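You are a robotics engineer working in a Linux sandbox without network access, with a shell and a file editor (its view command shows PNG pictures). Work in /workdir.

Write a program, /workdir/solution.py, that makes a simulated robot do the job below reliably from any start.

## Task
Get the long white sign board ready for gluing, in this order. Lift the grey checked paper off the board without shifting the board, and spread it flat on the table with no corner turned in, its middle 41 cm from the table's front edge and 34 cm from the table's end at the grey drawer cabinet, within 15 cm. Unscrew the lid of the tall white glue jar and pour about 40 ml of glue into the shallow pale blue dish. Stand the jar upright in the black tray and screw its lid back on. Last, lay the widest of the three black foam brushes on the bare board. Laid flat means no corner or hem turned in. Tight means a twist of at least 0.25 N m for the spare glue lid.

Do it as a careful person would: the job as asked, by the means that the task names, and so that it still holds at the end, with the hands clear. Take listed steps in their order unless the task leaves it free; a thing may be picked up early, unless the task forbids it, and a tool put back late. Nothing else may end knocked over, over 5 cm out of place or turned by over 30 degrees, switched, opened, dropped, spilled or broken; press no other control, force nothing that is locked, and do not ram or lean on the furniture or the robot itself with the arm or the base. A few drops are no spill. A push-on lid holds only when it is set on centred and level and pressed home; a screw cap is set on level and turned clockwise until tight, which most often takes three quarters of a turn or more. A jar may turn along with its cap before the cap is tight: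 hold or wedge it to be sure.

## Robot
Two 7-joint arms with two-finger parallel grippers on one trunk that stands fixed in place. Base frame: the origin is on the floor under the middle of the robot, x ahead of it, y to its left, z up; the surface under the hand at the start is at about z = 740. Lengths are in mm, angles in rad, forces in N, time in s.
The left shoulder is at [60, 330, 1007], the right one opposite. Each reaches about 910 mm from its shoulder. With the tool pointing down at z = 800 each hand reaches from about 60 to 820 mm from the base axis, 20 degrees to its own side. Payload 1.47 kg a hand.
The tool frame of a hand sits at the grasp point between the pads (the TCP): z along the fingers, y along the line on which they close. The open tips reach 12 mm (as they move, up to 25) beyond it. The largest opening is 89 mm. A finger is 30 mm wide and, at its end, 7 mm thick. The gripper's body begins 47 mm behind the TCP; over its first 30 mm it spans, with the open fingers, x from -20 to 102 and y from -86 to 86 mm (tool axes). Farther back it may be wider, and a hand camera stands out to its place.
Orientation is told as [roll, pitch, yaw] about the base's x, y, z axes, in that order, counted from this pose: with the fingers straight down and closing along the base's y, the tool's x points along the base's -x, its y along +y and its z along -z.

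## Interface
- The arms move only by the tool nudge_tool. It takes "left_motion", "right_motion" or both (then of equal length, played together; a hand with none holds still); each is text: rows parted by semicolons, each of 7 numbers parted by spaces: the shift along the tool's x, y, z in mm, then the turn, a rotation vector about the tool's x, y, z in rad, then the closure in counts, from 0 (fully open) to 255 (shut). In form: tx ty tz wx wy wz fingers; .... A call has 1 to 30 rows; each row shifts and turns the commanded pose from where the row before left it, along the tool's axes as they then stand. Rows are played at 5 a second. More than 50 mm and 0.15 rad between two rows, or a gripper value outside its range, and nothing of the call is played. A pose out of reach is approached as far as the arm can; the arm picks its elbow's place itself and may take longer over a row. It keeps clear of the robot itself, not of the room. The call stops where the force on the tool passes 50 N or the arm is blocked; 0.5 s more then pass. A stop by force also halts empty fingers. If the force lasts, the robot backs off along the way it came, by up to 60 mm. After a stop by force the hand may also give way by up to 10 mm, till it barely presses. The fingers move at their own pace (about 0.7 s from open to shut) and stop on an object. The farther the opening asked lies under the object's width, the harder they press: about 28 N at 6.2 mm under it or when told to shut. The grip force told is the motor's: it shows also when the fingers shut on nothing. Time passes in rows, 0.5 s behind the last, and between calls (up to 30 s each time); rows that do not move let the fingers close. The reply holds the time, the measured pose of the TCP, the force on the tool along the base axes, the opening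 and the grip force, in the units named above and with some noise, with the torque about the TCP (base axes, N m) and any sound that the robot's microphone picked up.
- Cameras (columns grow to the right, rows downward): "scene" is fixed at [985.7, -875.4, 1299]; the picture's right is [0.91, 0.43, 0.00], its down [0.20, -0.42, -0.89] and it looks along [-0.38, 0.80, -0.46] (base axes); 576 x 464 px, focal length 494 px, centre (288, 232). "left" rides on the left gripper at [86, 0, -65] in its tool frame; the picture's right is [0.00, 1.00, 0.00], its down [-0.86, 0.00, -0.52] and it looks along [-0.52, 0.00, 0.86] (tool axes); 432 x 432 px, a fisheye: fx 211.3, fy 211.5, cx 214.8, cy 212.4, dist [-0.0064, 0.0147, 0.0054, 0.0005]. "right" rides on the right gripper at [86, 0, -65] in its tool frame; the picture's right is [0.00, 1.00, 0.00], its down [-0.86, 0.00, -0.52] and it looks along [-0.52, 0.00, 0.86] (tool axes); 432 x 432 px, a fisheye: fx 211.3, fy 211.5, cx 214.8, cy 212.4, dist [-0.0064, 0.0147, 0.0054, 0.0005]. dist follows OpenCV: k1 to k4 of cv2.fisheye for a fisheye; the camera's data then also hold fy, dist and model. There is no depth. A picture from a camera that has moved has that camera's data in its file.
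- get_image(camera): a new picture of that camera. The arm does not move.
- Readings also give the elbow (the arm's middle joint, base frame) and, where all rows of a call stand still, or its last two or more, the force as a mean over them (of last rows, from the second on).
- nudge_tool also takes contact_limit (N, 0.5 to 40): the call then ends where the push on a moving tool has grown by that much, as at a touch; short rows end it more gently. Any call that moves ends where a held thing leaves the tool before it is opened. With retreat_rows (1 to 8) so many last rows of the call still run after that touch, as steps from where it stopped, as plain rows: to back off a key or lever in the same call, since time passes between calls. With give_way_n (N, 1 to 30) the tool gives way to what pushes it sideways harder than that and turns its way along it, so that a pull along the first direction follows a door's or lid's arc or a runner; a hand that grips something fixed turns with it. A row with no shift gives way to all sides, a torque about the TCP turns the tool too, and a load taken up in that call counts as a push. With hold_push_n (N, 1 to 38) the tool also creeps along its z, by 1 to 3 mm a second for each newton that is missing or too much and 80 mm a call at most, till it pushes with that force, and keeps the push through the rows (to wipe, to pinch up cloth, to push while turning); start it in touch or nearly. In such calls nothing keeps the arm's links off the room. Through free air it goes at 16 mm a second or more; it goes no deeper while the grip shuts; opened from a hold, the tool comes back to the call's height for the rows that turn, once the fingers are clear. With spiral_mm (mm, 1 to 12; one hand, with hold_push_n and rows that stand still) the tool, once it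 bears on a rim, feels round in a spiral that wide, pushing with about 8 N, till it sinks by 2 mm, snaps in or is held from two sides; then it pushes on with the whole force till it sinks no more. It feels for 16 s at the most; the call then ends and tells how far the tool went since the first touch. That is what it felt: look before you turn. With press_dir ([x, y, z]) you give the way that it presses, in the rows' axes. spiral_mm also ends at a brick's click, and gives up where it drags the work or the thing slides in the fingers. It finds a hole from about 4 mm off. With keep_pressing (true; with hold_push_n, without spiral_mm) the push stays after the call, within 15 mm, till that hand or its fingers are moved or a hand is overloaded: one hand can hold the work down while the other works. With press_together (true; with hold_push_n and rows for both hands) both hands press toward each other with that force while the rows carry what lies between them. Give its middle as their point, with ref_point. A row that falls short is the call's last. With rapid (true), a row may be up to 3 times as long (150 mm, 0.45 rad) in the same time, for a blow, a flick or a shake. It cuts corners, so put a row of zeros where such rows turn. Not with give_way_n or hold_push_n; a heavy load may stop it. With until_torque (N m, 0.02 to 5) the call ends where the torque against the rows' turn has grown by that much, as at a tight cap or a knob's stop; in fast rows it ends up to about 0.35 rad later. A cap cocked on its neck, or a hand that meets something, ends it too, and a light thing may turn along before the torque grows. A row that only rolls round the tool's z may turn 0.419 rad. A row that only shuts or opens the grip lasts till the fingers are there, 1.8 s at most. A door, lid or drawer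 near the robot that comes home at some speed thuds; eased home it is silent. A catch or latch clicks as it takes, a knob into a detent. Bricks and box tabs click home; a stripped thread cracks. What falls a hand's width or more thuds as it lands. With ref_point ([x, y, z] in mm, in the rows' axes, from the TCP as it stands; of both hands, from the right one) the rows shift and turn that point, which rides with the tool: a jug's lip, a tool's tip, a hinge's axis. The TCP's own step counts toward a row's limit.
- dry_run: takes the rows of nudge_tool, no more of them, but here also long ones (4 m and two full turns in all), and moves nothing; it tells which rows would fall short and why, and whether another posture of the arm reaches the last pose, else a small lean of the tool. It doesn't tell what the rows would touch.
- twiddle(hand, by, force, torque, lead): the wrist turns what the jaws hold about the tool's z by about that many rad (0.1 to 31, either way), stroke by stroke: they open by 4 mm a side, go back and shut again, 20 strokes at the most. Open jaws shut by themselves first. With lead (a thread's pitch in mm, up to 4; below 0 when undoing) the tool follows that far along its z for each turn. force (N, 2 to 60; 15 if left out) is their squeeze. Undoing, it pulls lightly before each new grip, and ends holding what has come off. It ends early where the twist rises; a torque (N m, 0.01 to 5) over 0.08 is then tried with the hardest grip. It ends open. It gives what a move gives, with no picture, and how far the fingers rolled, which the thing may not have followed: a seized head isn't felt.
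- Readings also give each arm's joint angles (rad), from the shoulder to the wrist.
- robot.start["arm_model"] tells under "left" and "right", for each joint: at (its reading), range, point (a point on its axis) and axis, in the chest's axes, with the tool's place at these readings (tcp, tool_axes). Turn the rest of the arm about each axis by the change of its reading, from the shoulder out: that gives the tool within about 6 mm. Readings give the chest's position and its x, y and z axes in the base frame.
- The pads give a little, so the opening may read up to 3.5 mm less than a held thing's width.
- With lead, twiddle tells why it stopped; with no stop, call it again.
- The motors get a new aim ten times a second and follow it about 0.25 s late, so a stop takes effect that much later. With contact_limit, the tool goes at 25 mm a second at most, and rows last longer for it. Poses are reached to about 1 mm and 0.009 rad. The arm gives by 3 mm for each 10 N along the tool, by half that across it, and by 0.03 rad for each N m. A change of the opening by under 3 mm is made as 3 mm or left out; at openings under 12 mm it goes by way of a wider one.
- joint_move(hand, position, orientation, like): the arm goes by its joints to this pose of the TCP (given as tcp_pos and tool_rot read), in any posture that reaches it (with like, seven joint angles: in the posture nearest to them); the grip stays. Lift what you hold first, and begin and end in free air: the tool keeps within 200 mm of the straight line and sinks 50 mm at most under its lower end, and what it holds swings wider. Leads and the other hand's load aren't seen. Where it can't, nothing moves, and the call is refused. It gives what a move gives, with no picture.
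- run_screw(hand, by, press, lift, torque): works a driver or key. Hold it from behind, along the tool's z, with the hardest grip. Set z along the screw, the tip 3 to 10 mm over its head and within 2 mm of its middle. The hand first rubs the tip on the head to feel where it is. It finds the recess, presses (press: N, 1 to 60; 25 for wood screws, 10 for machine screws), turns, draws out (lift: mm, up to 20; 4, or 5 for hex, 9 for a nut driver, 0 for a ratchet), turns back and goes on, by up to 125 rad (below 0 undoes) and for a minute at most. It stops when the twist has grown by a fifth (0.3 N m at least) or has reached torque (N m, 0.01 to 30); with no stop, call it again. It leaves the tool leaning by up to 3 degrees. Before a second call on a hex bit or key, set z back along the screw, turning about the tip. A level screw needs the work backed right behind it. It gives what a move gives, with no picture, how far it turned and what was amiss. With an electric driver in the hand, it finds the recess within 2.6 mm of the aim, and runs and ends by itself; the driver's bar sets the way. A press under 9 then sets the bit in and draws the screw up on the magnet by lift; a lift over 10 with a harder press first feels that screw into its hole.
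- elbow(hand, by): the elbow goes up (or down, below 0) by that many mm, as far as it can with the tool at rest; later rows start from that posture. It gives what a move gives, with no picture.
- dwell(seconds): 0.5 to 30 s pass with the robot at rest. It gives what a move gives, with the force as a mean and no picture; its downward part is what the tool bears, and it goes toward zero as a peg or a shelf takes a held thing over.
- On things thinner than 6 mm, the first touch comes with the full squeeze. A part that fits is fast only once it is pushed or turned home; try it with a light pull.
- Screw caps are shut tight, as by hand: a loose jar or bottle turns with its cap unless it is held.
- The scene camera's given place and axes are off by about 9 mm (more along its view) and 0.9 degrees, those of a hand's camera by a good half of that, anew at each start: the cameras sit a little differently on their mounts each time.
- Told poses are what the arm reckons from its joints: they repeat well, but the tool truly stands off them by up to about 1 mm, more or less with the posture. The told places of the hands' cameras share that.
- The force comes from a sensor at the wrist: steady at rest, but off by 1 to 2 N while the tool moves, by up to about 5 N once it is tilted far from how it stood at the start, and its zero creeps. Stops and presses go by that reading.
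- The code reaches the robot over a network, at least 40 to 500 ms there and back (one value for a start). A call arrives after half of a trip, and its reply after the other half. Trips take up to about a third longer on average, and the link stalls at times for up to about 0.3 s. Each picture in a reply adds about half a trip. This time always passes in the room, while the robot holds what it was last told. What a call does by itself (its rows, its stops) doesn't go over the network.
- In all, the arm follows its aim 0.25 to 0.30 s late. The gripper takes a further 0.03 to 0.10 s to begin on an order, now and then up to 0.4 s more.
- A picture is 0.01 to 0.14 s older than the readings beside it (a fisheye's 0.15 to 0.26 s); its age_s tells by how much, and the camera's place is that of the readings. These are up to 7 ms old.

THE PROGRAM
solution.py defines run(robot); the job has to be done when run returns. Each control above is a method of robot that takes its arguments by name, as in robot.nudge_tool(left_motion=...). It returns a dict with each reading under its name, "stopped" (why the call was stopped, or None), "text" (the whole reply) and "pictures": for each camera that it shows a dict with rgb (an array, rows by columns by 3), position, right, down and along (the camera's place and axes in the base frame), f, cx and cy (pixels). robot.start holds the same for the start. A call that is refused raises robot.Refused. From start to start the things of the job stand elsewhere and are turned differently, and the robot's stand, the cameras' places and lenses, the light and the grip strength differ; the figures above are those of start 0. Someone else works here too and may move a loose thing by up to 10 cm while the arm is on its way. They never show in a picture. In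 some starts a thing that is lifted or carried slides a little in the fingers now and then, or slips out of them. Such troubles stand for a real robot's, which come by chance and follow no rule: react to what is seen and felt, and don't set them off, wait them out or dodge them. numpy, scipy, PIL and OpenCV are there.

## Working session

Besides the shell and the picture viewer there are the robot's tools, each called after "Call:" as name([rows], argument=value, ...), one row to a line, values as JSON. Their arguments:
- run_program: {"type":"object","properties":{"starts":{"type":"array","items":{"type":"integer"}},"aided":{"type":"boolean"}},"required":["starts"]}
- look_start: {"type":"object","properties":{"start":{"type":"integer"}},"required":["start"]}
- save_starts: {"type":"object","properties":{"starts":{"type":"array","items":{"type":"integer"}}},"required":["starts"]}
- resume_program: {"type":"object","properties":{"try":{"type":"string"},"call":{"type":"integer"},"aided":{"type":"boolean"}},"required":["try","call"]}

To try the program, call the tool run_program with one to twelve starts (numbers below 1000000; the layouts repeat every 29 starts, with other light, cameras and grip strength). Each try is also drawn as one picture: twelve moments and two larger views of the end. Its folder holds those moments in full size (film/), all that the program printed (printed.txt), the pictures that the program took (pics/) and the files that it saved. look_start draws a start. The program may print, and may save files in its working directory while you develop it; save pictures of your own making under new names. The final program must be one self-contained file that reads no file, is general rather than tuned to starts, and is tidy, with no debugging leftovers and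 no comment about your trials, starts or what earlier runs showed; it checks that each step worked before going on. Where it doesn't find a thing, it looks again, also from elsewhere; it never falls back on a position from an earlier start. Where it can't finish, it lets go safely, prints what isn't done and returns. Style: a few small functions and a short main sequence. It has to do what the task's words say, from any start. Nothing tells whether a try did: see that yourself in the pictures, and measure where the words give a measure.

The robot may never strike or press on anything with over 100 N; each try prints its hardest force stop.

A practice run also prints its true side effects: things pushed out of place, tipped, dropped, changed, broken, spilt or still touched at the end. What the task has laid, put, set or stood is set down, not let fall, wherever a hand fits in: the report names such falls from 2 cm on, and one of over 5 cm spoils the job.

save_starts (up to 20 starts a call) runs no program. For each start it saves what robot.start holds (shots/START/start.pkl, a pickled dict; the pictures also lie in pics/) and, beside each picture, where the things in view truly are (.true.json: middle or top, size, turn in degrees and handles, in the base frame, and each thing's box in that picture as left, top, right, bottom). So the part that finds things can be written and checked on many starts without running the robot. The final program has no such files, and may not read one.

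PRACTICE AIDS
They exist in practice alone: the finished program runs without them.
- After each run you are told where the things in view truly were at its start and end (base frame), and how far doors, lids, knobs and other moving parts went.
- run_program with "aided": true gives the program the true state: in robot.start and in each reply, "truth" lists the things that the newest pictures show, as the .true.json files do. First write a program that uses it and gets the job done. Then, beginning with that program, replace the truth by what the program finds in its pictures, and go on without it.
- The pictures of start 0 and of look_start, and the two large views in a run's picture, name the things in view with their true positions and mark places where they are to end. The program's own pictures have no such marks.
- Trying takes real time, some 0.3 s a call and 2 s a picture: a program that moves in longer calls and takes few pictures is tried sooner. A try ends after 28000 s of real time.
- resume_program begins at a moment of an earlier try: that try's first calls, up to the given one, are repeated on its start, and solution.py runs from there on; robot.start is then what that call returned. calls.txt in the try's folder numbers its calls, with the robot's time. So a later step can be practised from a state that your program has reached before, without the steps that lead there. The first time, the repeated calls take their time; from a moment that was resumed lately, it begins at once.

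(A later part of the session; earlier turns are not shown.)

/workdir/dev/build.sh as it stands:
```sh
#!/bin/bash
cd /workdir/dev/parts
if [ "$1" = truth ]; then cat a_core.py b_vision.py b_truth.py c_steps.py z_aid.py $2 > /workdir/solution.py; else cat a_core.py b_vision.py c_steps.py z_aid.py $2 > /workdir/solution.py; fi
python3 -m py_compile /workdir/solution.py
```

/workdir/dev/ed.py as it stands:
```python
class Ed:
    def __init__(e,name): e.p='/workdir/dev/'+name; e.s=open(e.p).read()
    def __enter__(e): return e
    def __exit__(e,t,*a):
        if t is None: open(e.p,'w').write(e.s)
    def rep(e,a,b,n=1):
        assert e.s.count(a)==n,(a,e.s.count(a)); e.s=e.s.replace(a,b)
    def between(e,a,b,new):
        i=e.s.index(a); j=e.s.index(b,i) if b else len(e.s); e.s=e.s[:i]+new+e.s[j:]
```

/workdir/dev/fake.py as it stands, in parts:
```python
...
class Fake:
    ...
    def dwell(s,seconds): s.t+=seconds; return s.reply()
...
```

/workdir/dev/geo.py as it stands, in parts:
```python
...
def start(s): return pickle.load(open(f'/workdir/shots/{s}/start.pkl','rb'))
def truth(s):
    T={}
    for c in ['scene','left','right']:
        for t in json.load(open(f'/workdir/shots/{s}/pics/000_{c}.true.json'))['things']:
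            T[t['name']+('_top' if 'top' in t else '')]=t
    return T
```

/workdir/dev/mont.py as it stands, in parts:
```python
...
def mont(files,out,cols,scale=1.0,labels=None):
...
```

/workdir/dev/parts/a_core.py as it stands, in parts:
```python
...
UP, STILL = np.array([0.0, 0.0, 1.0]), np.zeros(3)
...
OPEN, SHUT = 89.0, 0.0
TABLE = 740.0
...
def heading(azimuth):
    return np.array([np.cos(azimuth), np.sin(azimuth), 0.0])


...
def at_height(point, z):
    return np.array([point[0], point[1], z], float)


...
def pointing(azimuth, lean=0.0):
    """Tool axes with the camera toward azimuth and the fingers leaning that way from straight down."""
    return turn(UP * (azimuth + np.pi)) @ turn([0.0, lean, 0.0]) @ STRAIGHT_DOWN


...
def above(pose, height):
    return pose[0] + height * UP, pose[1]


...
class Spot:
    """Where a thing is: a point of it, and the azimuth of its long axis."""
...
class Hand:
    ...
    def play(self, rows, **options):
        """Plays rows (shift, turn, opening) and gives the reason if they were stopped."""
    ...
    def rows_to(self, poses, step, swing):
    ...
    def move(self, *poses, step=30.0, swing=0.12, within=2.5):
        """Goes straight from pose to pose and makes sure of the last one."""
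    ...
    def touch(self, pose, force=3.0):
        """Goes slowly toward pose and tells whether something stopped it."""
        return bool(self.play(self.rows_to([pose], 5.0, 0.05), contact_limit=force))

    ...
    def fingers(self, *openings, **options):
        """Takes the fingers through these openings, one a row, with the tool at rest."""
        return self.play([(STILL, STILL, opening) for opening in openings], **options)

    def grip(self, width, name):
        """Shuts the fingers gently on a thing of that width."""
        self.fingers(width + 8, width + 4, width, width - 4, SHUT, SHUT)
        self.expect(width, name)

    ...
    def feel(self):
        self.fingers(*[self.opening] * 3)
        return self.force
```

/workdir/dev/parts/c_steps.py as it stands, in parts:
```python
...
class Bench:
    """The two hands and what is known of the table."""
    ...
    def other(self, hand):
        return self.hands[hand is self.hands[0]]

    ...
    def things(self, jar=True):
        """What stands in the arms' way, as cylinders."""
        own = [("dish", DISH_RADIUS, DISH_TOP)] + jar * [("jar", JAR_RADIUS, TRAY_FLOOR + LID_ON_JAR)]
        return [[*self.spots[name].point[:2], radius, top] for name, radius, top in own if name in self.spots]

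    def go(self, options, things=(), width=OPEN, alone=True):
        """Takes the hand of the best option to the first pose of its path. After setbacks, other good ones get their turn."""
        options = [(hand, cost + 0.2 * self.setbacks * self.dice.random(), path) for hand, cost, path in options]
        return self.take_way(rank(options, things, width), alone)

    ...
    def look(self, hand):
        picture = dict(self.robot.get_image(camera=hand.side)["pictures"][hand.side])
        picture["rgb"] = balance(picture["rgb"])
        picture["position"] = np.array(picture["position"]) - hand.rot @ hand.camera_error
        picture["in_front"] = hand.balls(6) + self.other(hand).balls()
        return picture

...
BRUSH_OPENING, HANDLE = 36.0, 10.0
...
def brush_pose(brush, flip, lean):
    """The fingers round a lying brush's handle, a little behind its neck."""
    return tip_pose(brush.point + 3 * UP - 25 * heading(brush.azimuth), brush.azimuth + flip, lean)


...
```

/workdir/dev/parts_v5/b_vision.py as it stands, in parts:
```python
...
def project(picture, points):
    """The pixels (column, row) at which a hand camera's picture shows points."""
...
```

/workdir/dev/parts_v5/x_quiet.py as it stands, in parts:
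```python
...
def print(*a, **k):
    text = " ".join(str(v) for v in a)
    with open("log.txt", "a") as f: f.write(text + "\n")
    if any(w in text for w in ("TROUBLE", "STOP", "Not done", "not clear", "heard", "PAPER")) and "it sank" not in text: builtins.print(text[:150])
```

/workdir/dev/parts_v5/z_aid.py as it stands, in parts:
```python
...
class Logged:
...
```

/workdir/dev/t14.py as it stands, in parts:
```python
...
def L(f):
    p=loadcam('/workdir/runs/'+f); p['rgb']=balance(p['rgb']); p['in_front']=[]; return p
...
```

View /workdir/runs/057_start67/film.png

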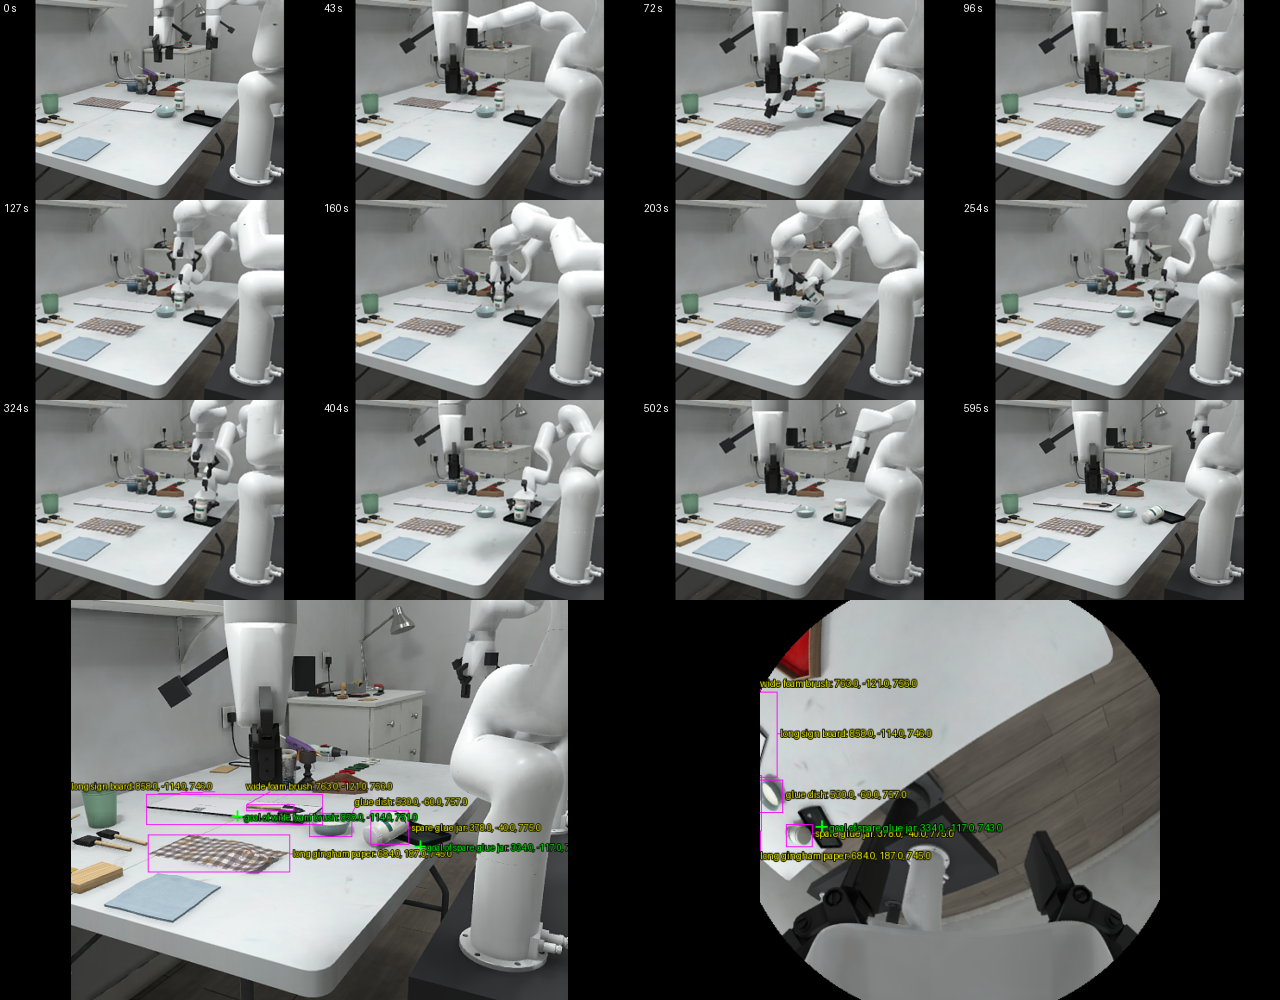

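```bash
cd /workdir; ls runs/057_start67/pics | tail -32 | tr '\n' ' '; cat dev/t17.py; cat dev/t14.py | head -30; sed -n 255,290p runs/057_start67/calls.txt | tr '\n' ';'
```

```text
220_left.json 220_left.png 228_right.json 228_right.png 231_left.json 231_left.png 233_left.json 233_left.png 235_left.json 235_left.png 244_left.json 244_left.png 250_right.json 250_right.png 281_right.json 281_right.png 291_right.json 291_right.png 295_right.json 295_right.png 299_right.json 299_right.png 310_left.json 310_left.png 314_right.json 314_right.png 318_right.json 318_right.png 335_right.json 335_right.png 339_right.json 339_right.png from t14 import *
import sys
def rawims(d,idx):
    fs=[f for f in sorted(glob.glob('/workdir/runs/%s/pics/*.png'%d)) if '000_' not in f]
    return [(os.path.basename(fs[i]),cv2.imread(fs[i])) for i in idx]
if __name__=='__main__':
    ims=[]
    for a in sys.argv[1:]:
        d,i=a.split(':'); ims+=rawims(d,[int(k) for k in i.split(',')])
    mont([i for _,i in ims],'/workdir/v/a.png',3,1.0,[n for n,_ in ims])
from t10 import *
def L(f):
    p=loadcam('/workdir/runs/'+f); p['rgb']=balance(p['rgb']); p['in_front']=[]; return p
CASES=[(45,'029_start45/pics/%s.png'%n) for n in ('223_left','247_right','255_right')]+[(40,'029_start40/pics/%s.png'%n) for n in ('190_right','213_right')]
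if __name__=='__main__':
  ims=[];lab=[]
  for s,f in CASES:
    p=L(f); t=true_spots(s%29)['board']; b=find_board([p],t); pl=Plan([p],(t.point,450),743,2.2)
    im=np.ascontiguousarray(((pl.rgb*pl.known[...,None]).clip(0,1.2)*200).astype(np.uint8)[...,::-1])
    if b:
      for q in frame(BOARD_SIZE,-1,1,2)[::12]:
        w=(b.point[:2]+turn(b.azimuth*UP)[:2,:2]@q-pl.low)/2.2; cv2.circle(im,(int(w[1]),int(w[0])),1,(0,0,255),-1)
    ims.append(im[::-1,::-1].copy()); lab.append('%d %.2f'%(s,SCORES[-1]))
  mont(ims,'/workdir/v/a.png',3,1.0,lab)
255 502.9 s nudge_tool;256 502.9 s get_image;257 506.3 s nudge_tool;258 509.2 s joint_move;259 510.4 s nudge_tool;260 510.4 s get_image;261 515.0 s nudge_tool;262 516.4 s nudge_tool;263 519.0 s nudge_tool;264 520.5 s nudge_tool;265 522.9 s nudge_tool;266 524.5 s nudge_tool;267 527.2 s joint_move;268 529.5 s joint_move;269 530.5 s nudge_tool;270 530.5 s get_image;271 540.4 s joint_move;272 542.5 s joint_move;273 543.5 s nudge_tool;274 543.5 s get_image;275 546.4 s nudge_tool;276 549.0 s joint_move;277 550.1 s nudge_tool;278 550.2 s get_image;279 553.6 s nudge_tool;280 555.2 s nudge_tool;281 557.8 s nudge_tool;282 559.2 s nudge_tool;283 562.0 s nudge_tool;284 563.4 s nudge_tool;285 565.7 s joint_move;286 568.1 s nudge_tool;287 569.9 s nudge_tool;288 571.8 s nudge_tool;289 573.5 s nudge_tool;290 575.3 s nudge_tool;
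```

```bash
cd /workdir/dev; cat > t21.py <<'E'
from t14 import *
ims=[];lab=[]
for n in ('295_right','299_right','314_right','318_right','291_right','310_left'):
    p=L('057_start67/pics/%s.png'%n); u,v=project(p,np.array([390.,-135,750]))
    im=cv2.imread('/workdir/runs/057_start67/pics/%s.png'%n); u,v=int(u),int(v)
    im=cv2.copyMakeBorder(im,80,80,80,80,cv2.BORDER_CONSTANT)[v+20:v+140,u+20:u+140]
    im=cv2.resize(im,None,fx=3.5,fy=3.5,interpolation=cv2.INTER_CUBIC); ims.append((((im/255.)**0.55)*255).astype(np.uint8)); lab.append(n)
mont(ims,'/workdir/v/a.png',3,1.0,lab)
E
python3 t21.py && echo ok
```

```text
ok
```

View /workdir/v/a.png

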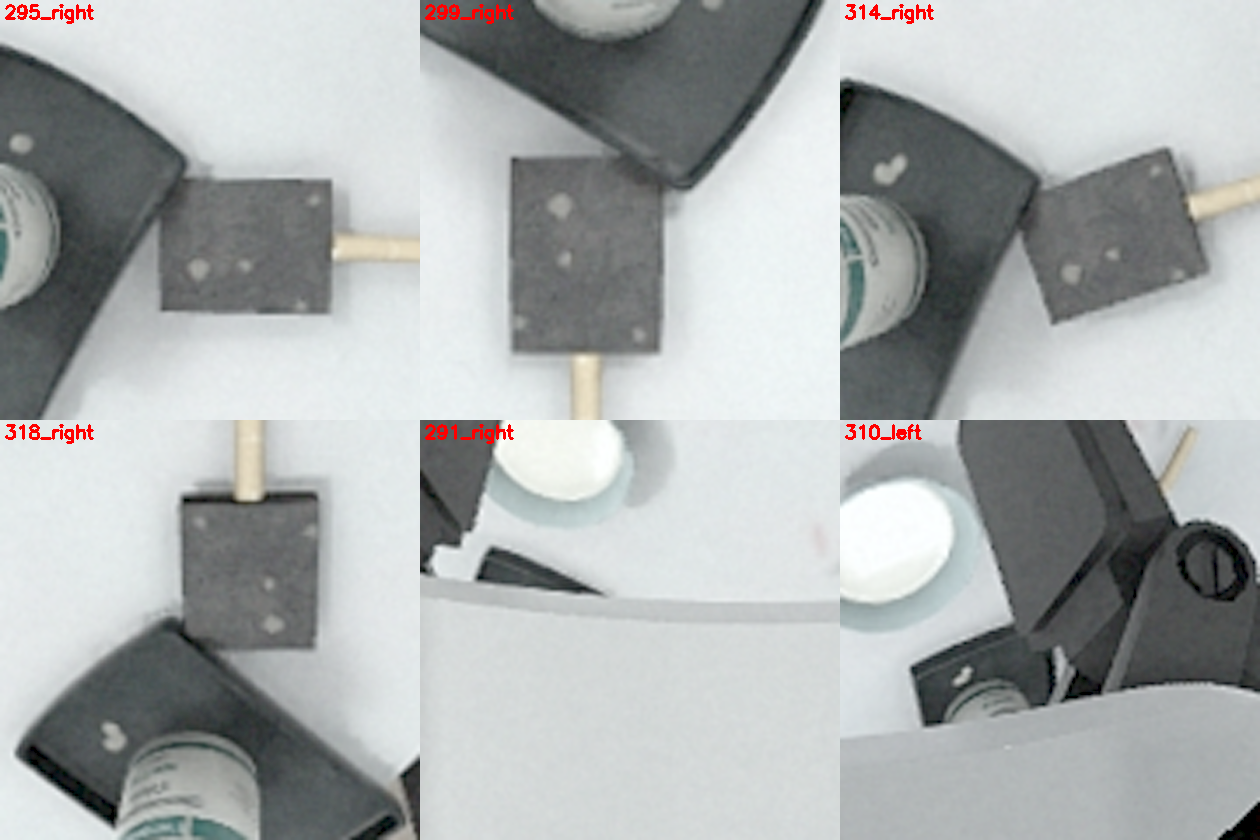

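```bash
cd /workdir/dev; cat > parts/x_brush.py <<'E'

def state(robot, hand, tag):
    t = robot.truth; f = lambda n: (np.round(t[n]["centre"], 1), t[n].get("yaw"), t[n].get("tilt"))
    print(tag, "tray", *f("black drip tray"), "brush", *f("wide foam brush"), "F", hand.force.round(1), "M", hand.moment.round(2), "w", hand.width)

def run(robot):
    robot = Logged(robot); b = Bench(robot); b.spots["corner"] = Spot(np.array([275., 510, 740])); robot.dwell(seconds=0.5)
    np.set_printoptions(precision=2, suppress=True, linewidth=200)
    t = robot.truth["wide foam brush"]; az = np.radians(t["yaw"]); brush = Spot(at_height(np.array(t["centre"]) + 45 * heading(az), TABLE), az)
    b.spots["jar"] = Spot(np.array([504., -180, 740]))
    options = [(b.hands[1], 0, [above(brush_pose(brush, flip, 0), 130), brush_pose(brush, flip, 0)]) for flip in (0, np.pi)]
    hand, (lift, take) = b.go(options, b.things(), BRUSH_OPENING); b.look(hand)
    state(robot, hand, "start")
    hand.opening = BRUSH_OPENING; hand.move(above(take, 20)); hand.touch(take); hand.feel(); state(robot, hand, "down")
    hand.grip(HANDLE, "brush"); hand.feel(); state(robot, hand, "grip")
    for k in range(8):
        hand.play(hand.rows_to([(hand.p - 3 * heading(az), hand.rot)], 2, 0.1) + [(STILL, STILL, SHUT)] * 3); state(robot, hand, "pull %d" % k)
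    b.look(hand)
    for k in range(4):
        hand.play(hand.rows_to([(hand.p + 6 * UP, hand.rot)], 3, 0.1) + [(STILL, STILL, SHUT)] * 3); state(robot, hand, "lift %d" % k)
    b.look(hand)
E
bash build.sh dev x_brush.py
```

```text
(no output)
```

Call:
run_program(starts=[67,38], aided=true)

```text
start 67: the program ran to its end; ended at 39 s after 24 calls; force stops 0; side effects: foam brush wide is still touched; picture: runs/058_start67/film.png
truly, at the start (base frame, mm): long gingham paper middle [943.0, -105.0, 745.0], its own corners [[1086.0, -175.0, 745.0], [1080.0, -25.0, 745.0], [800.0, -36.0, 745.0], [806.0, -186.0, 745.0]], 100% lying open; left of the table top [685.0, 170.0, 740.0], turned -90.0 degrees; spare glue jar middle [504.0, -180.0, 788.0], turned 81.0 degrees; glue dish middle [530.0, -60.0, 757.0], turned -90.0 degrees; black drip tray top [341.0, -62.0, 743.0], turned 81.0 degrees; wide foam brush middle [416.0, -233.0, 746.0], turned 112.0 degrees; long sign board middle [856.0, -113.0, 742.0], turned 96.0 degrees; spare glue lid middle [504.0, -180.0, 832.0], turned 81.0 degrees; wide foam brush head middle [386.0, -160.0, 747.0]; black drip tray middle [342.0, -62.0, 748.0], turned 81.0 degrees
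truly, at the end (base frame, mm): long gingham paper middle [943.0, -105.0, 745.0], its own corners [[1086.0, -175.0, 745.0], [1080.0, -25.0, 745.0], [800.0, -36.0, 745.0], [806.0, -186.0, 745.0]], 100% lying open; left of the table top [685.0, 170.0, 740.0], turned -90.0 degrees; spare glue jar middle [504.0, -180.0, 788.0], turned 81.0 degrees; glue dish middle [530.0, -60.0, 757.0], turned -90.0 degrees; black drip tray top [353.0, -92.0, 743.0], turned 78.0 degrees; wide foam brush middle [426.0, -255.0, 770.0], turned 112.0 degrees; long sign board middle [856.0, -113.0, 742.0], turned 96.0 degrees; wide foam brush head middle [396.0, -184.0, 763.0]; spare glue lid middle [504.0, -180.0, 832.0], turned 81.0 degrees; black drip tray middle [355.0, -92.0, 748.0], turned 78.0 degrees; house-shaped wooden box middle [693.0, -439.0, 758.0], turned -130.0 degrees; red house plaque middle [689.0, -443.0, 749.0], turned -130.0 degrees; black candle holder middle [787.0, -430.0, 799.0], turned -90.0 degrees
start tray [342. -62. 748.] 81.0 0 brush [ 416. -233.  746.] 112.0 1 F [-0.1 -0.2  0.1] M [ 0.02 -0.02  0.  ] w 88.7
down tray [342. -62. 748.] 81.0 0 brush [ 416. -233.  746.] 112.0 1 F [-0.1 -0.   0.4] M [ 0.   -0.01  0.  ] w 35.7
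grip tray [342. -62. 748.] 81.0 0 brush [ 416. -233.  746.] 112.0 1 F [-0.2 -0.1  0.4] M [ 0.   -0.02 -0.01] w 9.9
pull 0 tray [342. -64. 748.] 80.0 0 brush [ 417. -236.  746.] 112.0 1 F [-0.2  0.1  0.6] M [ 0.01 -0.01  0.  ] w 9.9
pull 1 tray [343. -67. 748.] 80.0 1 brush [ 419. -239.  746.] 112.0 1 F [-0.2  0.3  0.3] M [-0.02 -0.02  0.  ] w 9.9
pull 2 tray [345. -69. 748.] 79.0 1 brush [ 420. -241.  746.] 112.0 1 F [-0.2  0.   0.2] M [ 0.   -0.02  0.  ] w 9.9
pull 3 tray [346. -72. 749.] 79.0 1 brush [ 421. -244.  746.] 112.0 1 F [-0.2  0.1  0.2] M [ 0.01 -0.02  0.  ] w 9.9
pull 4 tray [347. -76. 749.] 79.0 1 brush [ 422. -247.  746.] 112.0 1 F [-0.3  0.1  0.4] M [ 0.01 -0.03  0.01] w 9.9
pull 5 tray [348. -79. 749.] 79.0 1 brush [ 424. -250.  746.] 112.0 1 F [-0.2  0.2  0.1] M [ 0.01 -0.03  0.  ] w 9.9
pull 6 tray [350. -81. 749.] 79.0 1 brush [ 424. -253.  746.] 112.0 1 F [-0.3  0.1  0.2] M [-0.01 -0.03 -0.01] w 9.9
pull 7 tray [351. -84. 749.] 79.0 1 brush [ 426. -255.  746.] 112.0 1 F [-0.3  0.2  0.3] M [-0.02  0.    0.01] w 9.9
lift 0 tray [352. -86. 748.] 79.0 0 brush [ 426. -255.  751.] 112.0 1 F [-0.2 -0.1 -0. ] M [0.01 0.01 0.  ] w 9.9
lift 1 tray [353. -88. 748.] 79.0 0 brush [ 426. -255.  757.] 112.0 1 F [-0.4  0.2 -0.2] M [-0.03 -0.04  0.  ] w 9.9
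lift 2 tray [354. -89. 748.] 79.0 0 brush [ 425. -255.  763.] 112.0 1 F [-0.2 -0.1 -0.2] M [ 0.    0.   -0.01] w 9.9
   call 23 nudge_tool MOVED black drip tray [354. -89. 748.] -> [355. -92. 748.] tilt 0 in hand [-161.    4.   36.] -> [-158.    5.   43.]
lift 3 tray [355. -92. 748.] 78.0 0 brush [ 426. -255.  770.] 112.0 1 F [-0.3 -0.  -0.3] M [-0.03 -0.02  0.01] w 9.9

start 38: the program ran to its end; ended at 39 s after 24 calls; force stops 0; side effects: foam brush wide is still touched; picture: runs/058_start38/film.png
truly, at the start (base frame, mm): long gingham paper middle [943.0, -105.0, 745.0], its own corners [[1086.0, -175.0, 745.0], [1080.0, -25.0, 745.0], [800.0, -36.0, 745.0], [806.0, -186.0, 745.0]], 100% lying open; left of the table top [685.0, 170.0, 740.0], turned -90.0 degrees; spare glue jar middle [504.0, -180.0, 788.0], turned 81.0 degrees; glue dish middle [530.0, -60.0, 757.0], turned -90.0 degrees; black drip tray top [341.0, -62.0, 743.0], turned 81.0 degrees; wide foam brush middle [416.0, -233.0, 746.0], turned 112.0 degrees; long sign board middle [856.0, -113.0, 742.0], turned 96.0 degrees; spare glue lid middle [504.0, -180.0, 832.0], turned 81.0 degrees; wide foam brush head middle [386.0, -160.0, 747.0]; black drip tray middle [342.0, -62.0, 748.0], turned 81.0 degrees; blue rag middle [639.0, 416.0, 743.0], its own corners [[557.0, 486.0, 743.0], [569.0, 339.0, 743.0], [715.0, 347.0, 746.0], [704.0, 494.0, 743.0]], 100% lying open
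truly, at the end (base frame, mm): long gingham paper middle [943.0, -105.0, 745.0], its own corners [[1086.0, -175.0, 745.0], [1080.0, -25.0, 745.0], [800.0, -36.0, 745.0], [806.0, -186.0, 745.0]], 100% lying open; left of the table top [685.0, 170.0, 740.0], turned -90.0 degrees; spare glue jar middle [504.0, -180.0, 788.0], turned 81.0 degrees; glue dish middle [530.0, -60.0, 757.0], turned -90.0 degrees; black drip tray top [351.0, -88.0, 747.0], turned 78.0 degrees; wide foam brush middle [426.0, -255.0, 771.0], turned 112.0 degrees; long sign board middle [856.0, -113.0, 742.0], turned 96.0 degrees; wide foam brush head middle [397.0, -183.0, 765.0]; spare glue lid middle [504.0, -180.0, 832.0], turned 81.0 degrees; black drip tray middle [352.0, -87.0, 752.0], turned 78.0 degrees; house-shaped wooden box middle [693.0, -439.0, 758.0], turned -130.0 degrees; red house plaque middle [689.0, -443.0, 749.0], turned -130.0 degrees; black candle holder middle [787.0, -430.0, 799.0], turned -90.0 degrees
start tray [342. -62. 748.] 81.0 0 brush [ 416. -233.  746.] 112.0 1 F [-0.2  0.3  0.3] M [-0.04 -0.03  0.01] w 88.9
down tray [342. -62. 748.] 81.0 0 brush [ 416. -233.  746.] 112.0 1 F [-0.4  0.   0.4] M [ 0.01 -0.07  0.  ] w 35.6
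grip tray [343. -62. 748.] 81.0 0 brush [ 417. -233.  747.] 112.0 3 F [-0.4  0.2  0.2] M [-0.05 -0.03  0.01] w 9.9
pull 0 tray [342. -63. 748.] 80.0 0 brush [ 419. -235.  747.] 112.0 3 F [-0.2  0.4  0.1] M [-0.02  0.02  0.  ] w 9.9
pull 1 tray [343. -65. 748.] 80.0 0 brush [ 419. -238.  747.] 112.0 3 F [-0.3  0.6  0.1] M [-0.09 -0.04  0.01] w 9.9
pull 2 tray [345. -68. 748.] 80.0 0 brush [ 421. -240.  747.] 112.0 3 F [-0.3  0.6  0.4] M [-0.07 -0.02  0.  ] w 9.9
pull 3 tray [346. -71. 748.] 80.0 0 brush [ 422. -244.  747.] 112.0 3 F [-0.4  0.6  0.2] M [-0.05 -0.04  0.01] w 9.9
pull 4 tray [348. -74. 748.] 80.0 0 brush [ 424. -247.  747.] 112.0 3 F [-0.6  0.3  0.4] M [-0.05 -0.06  0.01] w 9.9
pull 5 tray [349. -77. 748.] 80.0 0 brush [ 424. -249.  747.] 112.0 3 F [-0.6  0.5  0.3] M [-0.08 -0.09  0.01] w 9.9
pull 6 tray [350. -80. 748.] 80.0 1 brush [ 426. -252.  747.] 112.0 3 F [-0.4  0.6  0.3] M [-0.05 -0.06  0.01] w 9.9
pull 7 tray [351. -83. 748.] 79.0 1 brush [ 426. -255.  747.] 112.0 3 F [-0.6  0.4  0.4] M [-0.04 -0.04  0.  ] w 9.9
lift 0 tray [351. -84. 749.] 79.0 1 brush [ 426. -255.  752.] 112.0 3 F [-0.1  0.3 -0.4] M [-0.05 -0.01  0.  ] w 9.9
   call 21 nudge_tool MOVED black drip tray [351. -84. 749.] -> [352. -85. 752.] tilt 5 in hand [-167.    5.   23.] -> [-165.    5.   27.]
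lift 1 tray [352. -85. 752.] 79.0 5 brush [ 427. -255.  759.] 112.0 3 F [-0.4  0.1 -0. ] M [-0.01 -0.07  0.  ] w 9.9
lift 2 tray [352. -85. 753.] 79.0 6 brush [ 427. -255.  764.] 112.0 3 F [-0.2  0.  -0.2] M [-0.03 -0.03  0.  ] w 9.9
lift 3 tray [352. -87. 752.] 78.0 5 brush [ 426. -255.  771.] 112.0 3 F [-0.4  0.3 -0.1] M [-0.08 -0.06  0.  ] w 9.9
```

```bash
cd /workdir/dev; python3 - <<'E'
from ed import Ed
with Ed('parts/x_brush.py') as e:
    e.rep('''    for k in range(8):''','''    other = b.hands[0]; spot = np.array([330., -50, 744 + 24])
    b.go([(other, abs(a - 1.57), [(spot + 30 * UP, pointing(a)), (spot, pointing(a))]) for a in (1.57, 1.0, 0.5)], alone=False)
    other.fingers(SHUT, SHUT, SHUT, SHUT); other.touch((spot - 10 * UP, other.rot)); other.fingers(SHUT, SHUT, SHUT, hold_push_n=12, keep_pressing=True)
    print("press", other.force, other.p)
    for k in range(8):''')
E
bash build.sh dev x_brush.py
```

```text
(no output)
```

Call:
run_program(starts=[67,38], aided=true)

```text
start 67: the program ran to its end; ended at 50 s after 29 calls; force stops 0; side effects: black tray is still touched; foam brush wide is still touched; picture: runs/059_start67/film.png
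truly, at the start (base frame, mm): long gingham paper middle [943.0, -105.0, 745.0], its own corners [[1086.0, -175.0, 745.0], [1080.0, -25.0, 745.0], [800.0, -36.0, 745.0], [806.0, -186.0, 745.0]], 100% lying open; left of the table top [685.0, 170.0, 740.0], turned -90.0 degrees; spare glue jar middle [504.0, -180.0, 788.0], turned 81.0 degrees; glue dish middle [530.0, -60.0, 757.0], turned -90.0 degrees; black drip tray top [341.0, -62.0, 743.0], turned 81.0 degrees; wide foam brush middle [416.0, -233.0, 746.0], turned 112.0 degrees; long sign board middle [856.0, -113.0, 742.0], turned 96.0 degrees; spare glue lid middle [504.0, -180.0, 832.0], turned 81.0 degrees; wide foam brush head middle [386.0, -160.0, 747.0]; black drip tray middle [342.0, -62.0, 748.0], turned 81.0 degrees
truly, at the end (base frame, mm): long gingham paper middle [943.0, -105.0, 745.0], its own corners [[1086.0, -175.0, 745.0], [1080.0, -25.0, 745.0], [800.0, -36.0, 745.0], [806.0, -186.0, 745.0]], 100% lying open; left of the table top [685.0, 170.0, 740.0], turned -90.0 degrees; spare glue jar middle [504.0, -180.0, 788.0], turned 81.0 degrees; glue dish middle [530.0, -60.0, 757.0], turned -90.0 degrees; black drip tray top [343.0, -64.0, 743.0], turned 80.0 degrees; wide foam brush middle [424.0, -255.0, 770.0], turned 112.0 degrees; long sign board middle [856.0, -113.0, 742.0], turned 96.0 degrees; black drip tray middle [344.0, -65.0, 748.0], turned 80.0 degrees; wide foam brush head middle [392.0, -180.0, 763.0]; spare glue lid middle [504.0, -180.0, 832.0], turned 81.0 degrees; house-shaped wooden box middle [693.0, -439.0, 758.0], turned -130.0 degrees; red house plaque middle [689.0, -443.0, 749.0], turned -130.0 degrees; black candle holder middle [787.0, -430.0, 799.0],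 turned -90.0 degrees
start tray [342. -62. 748.] 81.0 0 brush [ 416. -233.  746.] 112.0 1 F [-0.1 -0.2  0.1] M [ 0.02 -0.02  0.  ] w 88.7
down tray [342. -62. 748.] 81.0 0 brush [ 416. -233.  746.] 112.0 1 F [-0.1 -0.1  0.2] M [ 0.01 -0.02  0.  ] w 35.7
grip tray [342. -62. 748.] 81.0 0 brush [ 416. -233.  746.] 112.0 1 F [-0.2 -0.1  0.3] M [-0.02 -0.02  0.01] w 9.9
press [-1.95  2.24 11.32] [331.5 -52.1 768.3]
pull 0 tray [344. -64. 748.] 80.0 0 brush [ 417. -236.  746.] 112.0 1 F [-0.2  0.2  0.4] M [-0.01 -0.03  0.  ] w 9.9
pull 1 tray [344. -64. 748.] 80.0 0 brush [ 418. -238.  746.] 112.0 1 F [-0.2  0.2  0.4] M [-0.01 -0.01 -0.02] w 9.9
pull 2 tray [344. -64. 748.] 80.0 0 brush [ 419. -241.  746.] 112.0 1 F [-0.3  0.4  0.1] M [ 0.02 -0.02 -0.02] w 9.9
pull 3 tray [344. -64. 748.] 80.0 0 brush [ 420. -244.  746.] 112.0 1 F [-0.2  1.2  0. ] M [ 0.02  0.   -0.02] w 9.9
pull 4 tray [344. -64. 748.] 80.0 0 brush [ 422. -247.  746.] 112.0 1 F [-0.3  0.8 -0.1] M [0.06 0.   0.  ] w 9.9
pull 5 tray [344. -64. 748.] 80.0 0 brush [ 423. -250.  746.] 112.0 1 F [-0.3  1.   0. ] M [ 0.05 -0.03 -0.01] w 9.9
pull 6 tray [344. -64. 748.] 80.0 0 brush [ 423. -252.  746.] 112.0 1 F [-0.1  1.3  0.2] M [ 0.08  0.03 -0.02] w 9.9
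pull 7 tray [344. -64. 748.] 80.0 0 brush [ 425. -256.  746.] 112.0 1 F [-0.3  1.6  0.1] M [-0.03 -0.01  0.  ] w 9.9
lift 0 tray [344. -64. 748.] 80.0 0 brush [ 425. -255.  752.] 112.0 1 F [-0.3  1.1 -0.5] M [-0.01  0.    0.  ] w 9.9
lift 1 tray [344. -64. 748.] 80.0 0 brush [ 425. -255.  758.] 112.0 1 F [-0.4  1.  -0.5] M [-0.01  0.02 -0.02] w 9.9
lift 2 tray [344. -64. 748.] 80.0 0 brush [ 424. -255.  764.] 112.0 1 F [-0.8  1.  -0.5] M [ 0.03 -0.11  0.  ] w 9.9
lift 3 tray [344. -65. 748.] 80.0 0 brush [ 424. -255.  770.] 112.0 1 F [-1.   1.5 -0.8] M [-0.01 -0.04  0.02] w 9.9

start 38: the program ran to its end; ended at 50 s after 29 calls; force stops 0; side effects: black tray is still touched; foam brush wide is still touched; picture: runs/059_start38/film.png
truly, at the start (base frame, mm): long gingham paper middle [943.0, -105.0, 745.0], its own corners [[1086.0, -175.0, 745.0], [1080.0, -25.0, 745.0], [800.0, -36.0, 745.0], [806.0, -186.0, 745.0]], 100% lying open; left of the table top [685.0, 170.0, 740.0], turned -90.0 degrees; spare glue jar middle [504.0, -180.0, 788.0], turned 81.0 degrees; glue dish middle [530.0, -60.0, 757.0], turned -90.0 degrees; black drip tray top [341.0, -62.0, 743.0], turned 81.0 degrees; wide foam brush middle [416.0, -233.0, 746.0], turned 112.0 degrees; long sign board middle [856.0, -113.0, 742.0], turned 96.0 degrees; spare glue lid middle [504.0, -180.0, 832.0], turned 81.0 degrees; wide foam brush head middle [386.0, -160.0, 747.0]; black drip tray middle [342.0, -62.0, 748.0], turned 81.0 degrees; blue rag middle [639.0, 416.0, 743.0], its own corners [[557.0, 486.0, 743.0], [569.0, 339.0, 743.0], [715.0, 347.0, 746.0], [704.0, 494.0, 743.0]], 100% lying open
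truly, at the end (base frame, mm): long gingham paper middle [943.0, -105.0, 745.0], its own corners [[1086.0, -175.0, 745.0], [1080.0, -25.0, 745.0], [800.0, -36.0, 745.0], [806.0, -186.0, 745.0]], 100% lying open; left of the table top [685.0, 170.0, 740.0], turned -90.0 degrees; spare glue jar middle [504.0, -180.0, 788.0], turned 81.0 degrees; glue dish middle [530.0, -60.0, 757.0], turned -90.0 degrees; black drip tray top [343.0, -64.0, 743.0], turned 81.0 degrees; wide foam brush middle [427.0, -255.0, 770.0], turned 112.0 degrees; long sign board middle [856.0, -113.0, 742.0], turned 96.0 degrees; black drip tray middle [344.0, -64.0, 748.0], turned 81.0 degrees; wide foam brush head middle [394.0, -180.0, 763.0]; spare glue lid middle [504.0, -180.0, 832.0], turned 81.0 degrees; house-shaped wooden box middle [693.0, -439.0, 758.0], turned -130.0 degrees; red house plaque middle [689.0, -443.0, 749.0], turned -130.0 degrees; black candle holder middle [787.0, -430.0, 799.0], turned -90.0 degrees
start tray [342. -62. 748.] 81.0 0 brush [ 416. -233.  746.] 112.0 1 F [-0.1 -0.2  0.3] M [ 0.04 -0.02  0.  ] w 88.9
down tray [342. -62. 748.] 81.0 0 brush [ 416. -233.  746.] 112.0 1 F [-0.4  0.1  0.1] M [-0.01 -0.07  0.  ] w 35.6
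grip tray [343. -62. 748.] 81.0 0 brush [ 418. -233.  746.] 112.0 1 F [-0.5  0.1  0.1] M [-0.02 -0.05  0.01] w 9.9
press [-1.56  2.37 10.95] [330.9 -52.6 768.3]
pull 0 tray [344. -64. 748.] 81.0 0 brush [ 419. -235.  746.] 112.0 1 F [-0.5  0.5  0.3] M [-0.05 -0.04  0.  ] w 9.9
pull 1 tray [344. -64. 748.] 81.0 0 brush [ 420. -238.  746.] 112.0 1 F [-0.3  0.6 -0. ] M [-0.04 -0.06 -0.01] w 9.9
pull 2 tray [344. -64. 748.] 81.0 0 brush [ 421. -241.  746.] 112.0 1 F [-0.4  1.5  0.1] M [-0.03 -0.03  0.  ] w 9.9
pull 3 tray [344. -64. 748.] 81.0 0 brush [ 422. -243.  746.] 112.0 1 F [-0.5  1.4  0.4] M [-0.11 -0.05 -0.01] w 9.9
pull 4 tray [344. -64. 748.] 81.0 0 brush [ 423. -246.  746.] 112.0 1 F [-0.5  1.5  0.3] M [-0.05 -0.03 -0.01] w 9.9
pull 5 tray [344. -64. 748.] 81.0 0 brush [ 425. -249.  746.] 112.0 1 F [-0.4  1.4  0.3] M [0. 0. 0.] w 9.9
pull 6 tray [344. -64. 748.] 81.0 0 brush [ 425. -252.  746.] 112.0 1 F [-0.6  1.6  0.7] M [-0.05 -0.07  0.  ] w 9.9
pull 7 tray [344. -64. 748.] 81.0 0 brush [ 427. -255.  746.] 112.0 1 F [-0.8  1.4  0.3] M [ 0.   -0.04  0.  ] w 9.9
lift 0 tray [344. -64. 748.] 81.0 0 brush [ 427. -255.  752.] 112.0 1 F [-0.3  1.3 -0.3] M [-0.01 -0.03 -0.01] w 9.9
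lift 1 tray [344. -64. 748.] 81.0 0 brush [ 427. -255.  758.] 112.0 1 F [-0.7  1.3 -0.4] M [-0.03 -0.06 -0.01] w 9.9
lift 2 tray [344. -64. 748.] 81.0 0 brush [ 427. -255.  764.] 112.0 1 F [-0.8  1.6 -0.5] M [-0.05 -0.03  0.01] w 9.9
lift 3 tray [344. -64. 748.] 81.0 0 brush [ 427. -255.  770.] 112.0 1 F [-0.9  2.1 -0.7] M [-0.1  -0.03  0.02] w 9.9
```

```bash
cd /workdir/dev; python3 - <<'E'
from ed import Ed
with Ed('parts/x_brush.py') as e:
    e.between('''    for k in range(8):''',None,'''    variant = any(t["name"] == "blue rag" for t in robot.start["truth"])
    for k in range(0 if variant else 9):
        hand.play(hand.rows_to([(hand.p - 8 * heading(az), hand.rot)], 3, 0.1) + [(STILL, STILL, SHUT)] * 3); state(robot, hand, "pull %d" % k)
    b.look(hand)
    for k in range(10):
        hand.play(hand.rows_to([(hand.p + 12 * UP, hand.rot)], 4, 0.1) + [(STILL, STILL, SHUT)] * 3); state(robot, hand, "lift %d" % k)
        if k in (3, 6): b.look(hand); b.look(other)
    b.look(hand)
''')
    e.rep('''print(tag, "tray", *f("black drip tray"), "brush", *f("wide foam brush"), "F", hand.force.round(1), "M", hand.moment.round(2), "w", hand.width)''','''print(tag, *f("black drip tray"), *f("wide foam brush"), hand.force.round(1))''')
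E
bash build.sh dev x_brush.py
```

```text
(no output)
```

Call:
run_program(starts=[67,38], aided=true)

```text
start 67: the program ran to its end; ended at 66 s after 40 calls; force stops 0; side effects: black tray is still touched; foam brush wide is still touched; picture: runs/060_start67/film.png
truly, at the start (base frame, mm): long gingham paper middle [943.0, -105.0, 745.0], its own corners [[1086.0, -175.0, 745.0], [1080.0, -25.0, 745.0], [800.0, -36.0, 745.0], [806.0, -186.0, 745.0]], 100% lying open; left of the table top [685.0, 170.0, 740.0], turned -90.0 degrees; spare glue jar middle [504.0, -180.0, 788.0], turned 81.0 degrees; glue dish middle [530.0, -60.0, 757.0], turned -90.0 degrees; black drip tray top [341.0, -62.0, 743.0], turned 81.0 degrees; wide foam brush middle [416.0, -233.0, 746.0], turned 112.0 degrees; long sign board middle [856.0, -113.0, 742.0], turned 96.0 degrees; spare glue lid middle [504.0, -180.0, 832.0], turned 81.0 degrees; wide foam brush head middle [386.0, -160.0, 747.0]; black drip tray middle [342.0, -62.0, 748.0], turned 81.0 degrees
truly, at the end (base frame, mm): long gingham paper middle [943.0, -105.0, 745.0], its own corners [[1086.0, -175.0, 745.0], [1080.0, -25.0, 745.0], [800.0, -36.0, 745.0], [806.0, -186.0, 745.0]], 100% lying open; left of the table top [685.0, 170.0, 740.0], turned -90.0 degrees; spare glue jar middle [504.0, -180.0, 788.0], turned 81.0 degrees; glue dish middle [530.0, -60.0, 757.0], turned -90.0 degrees; black drip tray top [343.0, -71.0, 743.0], turned 75.0 degrees; wide foam brush middle [444.0, -300.0, 867.0], turned 112.0 degrees; long sign board middle [856.0, -113.0, 742.0], turned 96.0 degrees; black drip tray middle [344.0, -72.0, 748.0], turned 75.0 degrees; wide foam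 brush head middle [414.0, -227.0, 867.0]; spare glue lid middle [504.0, -180.0, 832.0], turned 81.0 degrees; house-shaped wooden box middle [693.0, -439.0, 758.0], turned -130.0 degrees; red house plaque middle [689.0, -443.0, 749.0], turned -130.0 degrees; black candle holder middle [787.0, -430.0, 799.0], turned -90.0 degrees; round foam dauber head middle [852.0, -422.0, 804.0]
start [342. -62. 748.] 81.0 0 [ 416. -233.  746.] 112.0 1 [0.2 0.1 0.1]
down [342. -62. 748.] 81.0 0 [ 416. -233.  746.] 112.0 1 [-0.1 -0.2  0.4]
grip [342. -62. 748.] 81.0 0 [ 416. -233.  746.] 112.0 1 [-0.2 -0.2  0.5]
press [-2.05  2.22 11.42] [330.9 -51.4 768.3]
pull 0 [344. -64. 748.] 80.0 0 [ 419. -241.  746.] 112.0 1 [-0.1  0.5  0.3]
pull 1 [344. -64. 748.] 80.0 0 [ 422. -248.  747.] 112.0 1 [-0.3  1.6  0.3]
pull 2 [344. -64. 748.] 80.0 0 [ 425. -255.  747.] 112.0 1 [-0.7  2.1  0.2]
pull 3 [344. -65. 748.] 80.0 0 [ 429. -262.  746.] 112.0 1 [-0.7  1.9  0.2]
pull 4 [344. -65. 748.] 80.0 0 [ 431. -271.  747.] 112.0 1 [-0.6  2.3  0.2]
pull 5 [344. -71. 748.] 75.0 0 [ 434. -277.  747.] 112.0 1 [-1.   3.1 -0. ]
pull 6 [344. -71. 748.] 75.0 0 [ 437. -284.  746.] 112.0 1 [-1.6  3.8  0.1]
pull 7 [344. -71. 748.] 75.0 0 [ 440. -291.  746.] 112.0 1 [-1.8  4.6 -0. ]
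pull 8 [344. -71. 748.] 75.0 0 [ 443. -298.  746.] 112.0 1 [-2.1  5.4  0.2]
lift 0 [344. -72. 748.] 75.0 0 [ 443. -299.  758.] 112.0 1 [-2.3  5.2 -0.7]
lift 1 [344. -72. 748.] 75.0 0 [ 444. -300.  770.] 112.0 1 [-0.4 -0.1 -0. ]
lift 2 [344. -72. 748.] 75.0 0 [ 444. -300.  783.] 112.0 1 [-0.5 -0.3  0.1]
lift 3 [344. -72. 748.] 75.0 0 [ 443. -300.  794.] 112.0 1 [-0.2 -0.4  0.4]
lift 4 [344. -72. 748.] 75.0 0 [ 444. -300.  807.] 112.0 1 [-0.2 -0.3  0.1]
lift 5 [344. -72. 748.] 75.0 0 [ 444. -300.  818.] 112.0 1 [-0.1 -0.4 -0.3]
lift 6 [344. -72. 748.] 75.0 0 [ 444. -300.  830.] 112.0 1 [-0.3 -0.2  0. ]
lift 7 [344. -72. 748.] 75.0 0 [ 444. -300.  843.] 112.0 1 [-0.5 -0.2 -0.2]
lift 8 [344. -72. 748.] 75.0 0 [ 444. -300.  855.] 112.0 1 [-0.4 -0.4  0. ]
lift 9 [344. -72. 748.] 75.0 0 [ 444. -300.  867.] 112.0 1 [-0.6 -0.2 -0. ]

start 38: the program ran to its end; ended at 50 s after 31 calls; force stops 0; side effects: black tray is still touched; foam brush wide is still touched; picture: runs/060_start38/film.png
truly, at the start (base frame, mm): long gingham paper middle [943.0, -105.0, 745.0], its own corners [[1086.0, -175.0, 745.0], [1080.0, -25.0, 745.0], [800.0, -36.0, 745.0], [806.0, -186.0, 745.0]], 100% lying open; left of the table top [685.0, 170.0, 740.0], turned -90.0 degrees; spare glue jar middle [504.0, -180.0, 788.0], turned 81.0 degrees; glue dish middle [530.0, -60.0, 757.0], turned -90.0 degrees; black drip tray top [341.0, -62.0, 743.0], turned 81.0 degrees; wide foam brush middle [416.0, -233.0, 746.0], turned 112.0 degrees; long sign board middle [856.0, -113.0, 742.0], turned 96.0 degrees; spare glue lid middle [504.0, -180.0, 832.0], turned 81.0 degrees; wide foam brush head middle [386.0, -160.0, 747.0]; black drip tray middle [342.0, -62.0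, 748.0], turned 81.0 degrees; blue rag middle [639.0, 416.0, 743.0], its own corners [[557.0, 486.0, 743.0], [569.0, 339.0, 743.0], [715.0, 347.0, 746.0], [704.0, 494.0, 743.0]], 100% lying open
truly, at the end (base frame, mm): long gingham paper middle [943.0, -105.0, 745.0], its own corners [[1086.0, -175.0, 745.0], [1080.0, -25.0, 745.0], [800.0, -36.0, 745.0], [806.0, -186.0, 745.0]], 100% lying open; left of the table top [685.0, 170.0, 740.0], turned -90.0 degrees; spare glue jar middle [504.0, -180.0, 788.0], turned 81.0 degrees; glue dish middle [530.0, -60.0, 757.0], turned -90.0 degrees; black drip tray top [343.0, -63.0, 743.0], turned 81.0 degrees; wide foam brush middle [417.0, -233.0, 866.0], turned 112.0 degrees; long sign board middle [856.0, -113.0, 742.0], turned 96.0 degrees; black drip tray middle [344.0, -64.0, 748.0], turned 81.0 degrees; wide foam brush head middle [389.0, -159.0, 862.0]; spare glue lid middle [504.0, -180.0, 832.0], turned 81.0 degrees; house-shaped wooden box middle [693.0, -439.0, 758.0], turned -130.0 degrees; red house plaque middle [689.0, -443.0, 749.0], turned -130.0 degrees; black candle holder middle [787.0, -430.0, 799.0], turned -90.0 degrees
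start [342. -62. 748.] 81.0 0 [ 416. -233.  746.] 112.0 1 [-0.1 -0.1  0.3]
down [342. -62. 748.] 81.0 0 [ 416. -233.  746.] 112.0 1 [-0.4  0.3  0.2]
grip [343. -62. 748.] 81.0 0 [ 418. -233.  746.] 112.0 3 [-0.4  0.3  0.2]
press [-1.39  2.7  11.04] [331.5 -51.6 768.3]
lift 0 [344. -64. 748.] 81.0 0 [ 417. -233.  758.] 112.0 3 [-0.1  0.3 -0.2]
lift 1 [344. -64. 748.] 81.0 0 [ 417. -232.  770.] 112.0 3 [-0.2  0.4 -0.6]
lift 2 [344. -64. 748.] 81.0 0 [ 417. -233.  782.] 112.0 3 [-0.6  0.6 -1.1]
lift 3 [344. -64. 748.] 81.0 0 [ 418. -233.  794.] 112.0 3 [-0.6  0.8 -1.5]
lift 4 [344. -64. 748.] 81.0 0 [ 417. -233.  807.] 112.0 3 [-0.4 -0.  -0. ]
lift 5 [344. -64. 748.] 81.0 0 [ 417. -233.  818.] 112.0 3 [-0.4  0.2  0.2]
lift 6 [344. -64. 748.] 81.0 0 [ 417. -233.  831.] 112.0 3 [-0.4  0.   0.1]
lift 7 [344. -64. 748.] 81.0 0 [ 417. -233.  842.] 112.0 3 [-0.5  0.3  0.2]
lift 8 [344. -64. 748.] 81.0 0 [ 417. -233.  854.] 112.0 3 [-0.3  0.2  0.1]
lift 9 [344. -64. 748.] 81.0 0 [ 417. -233.  866.] 112.0 3 [-0.1  0.2  0.1]
```

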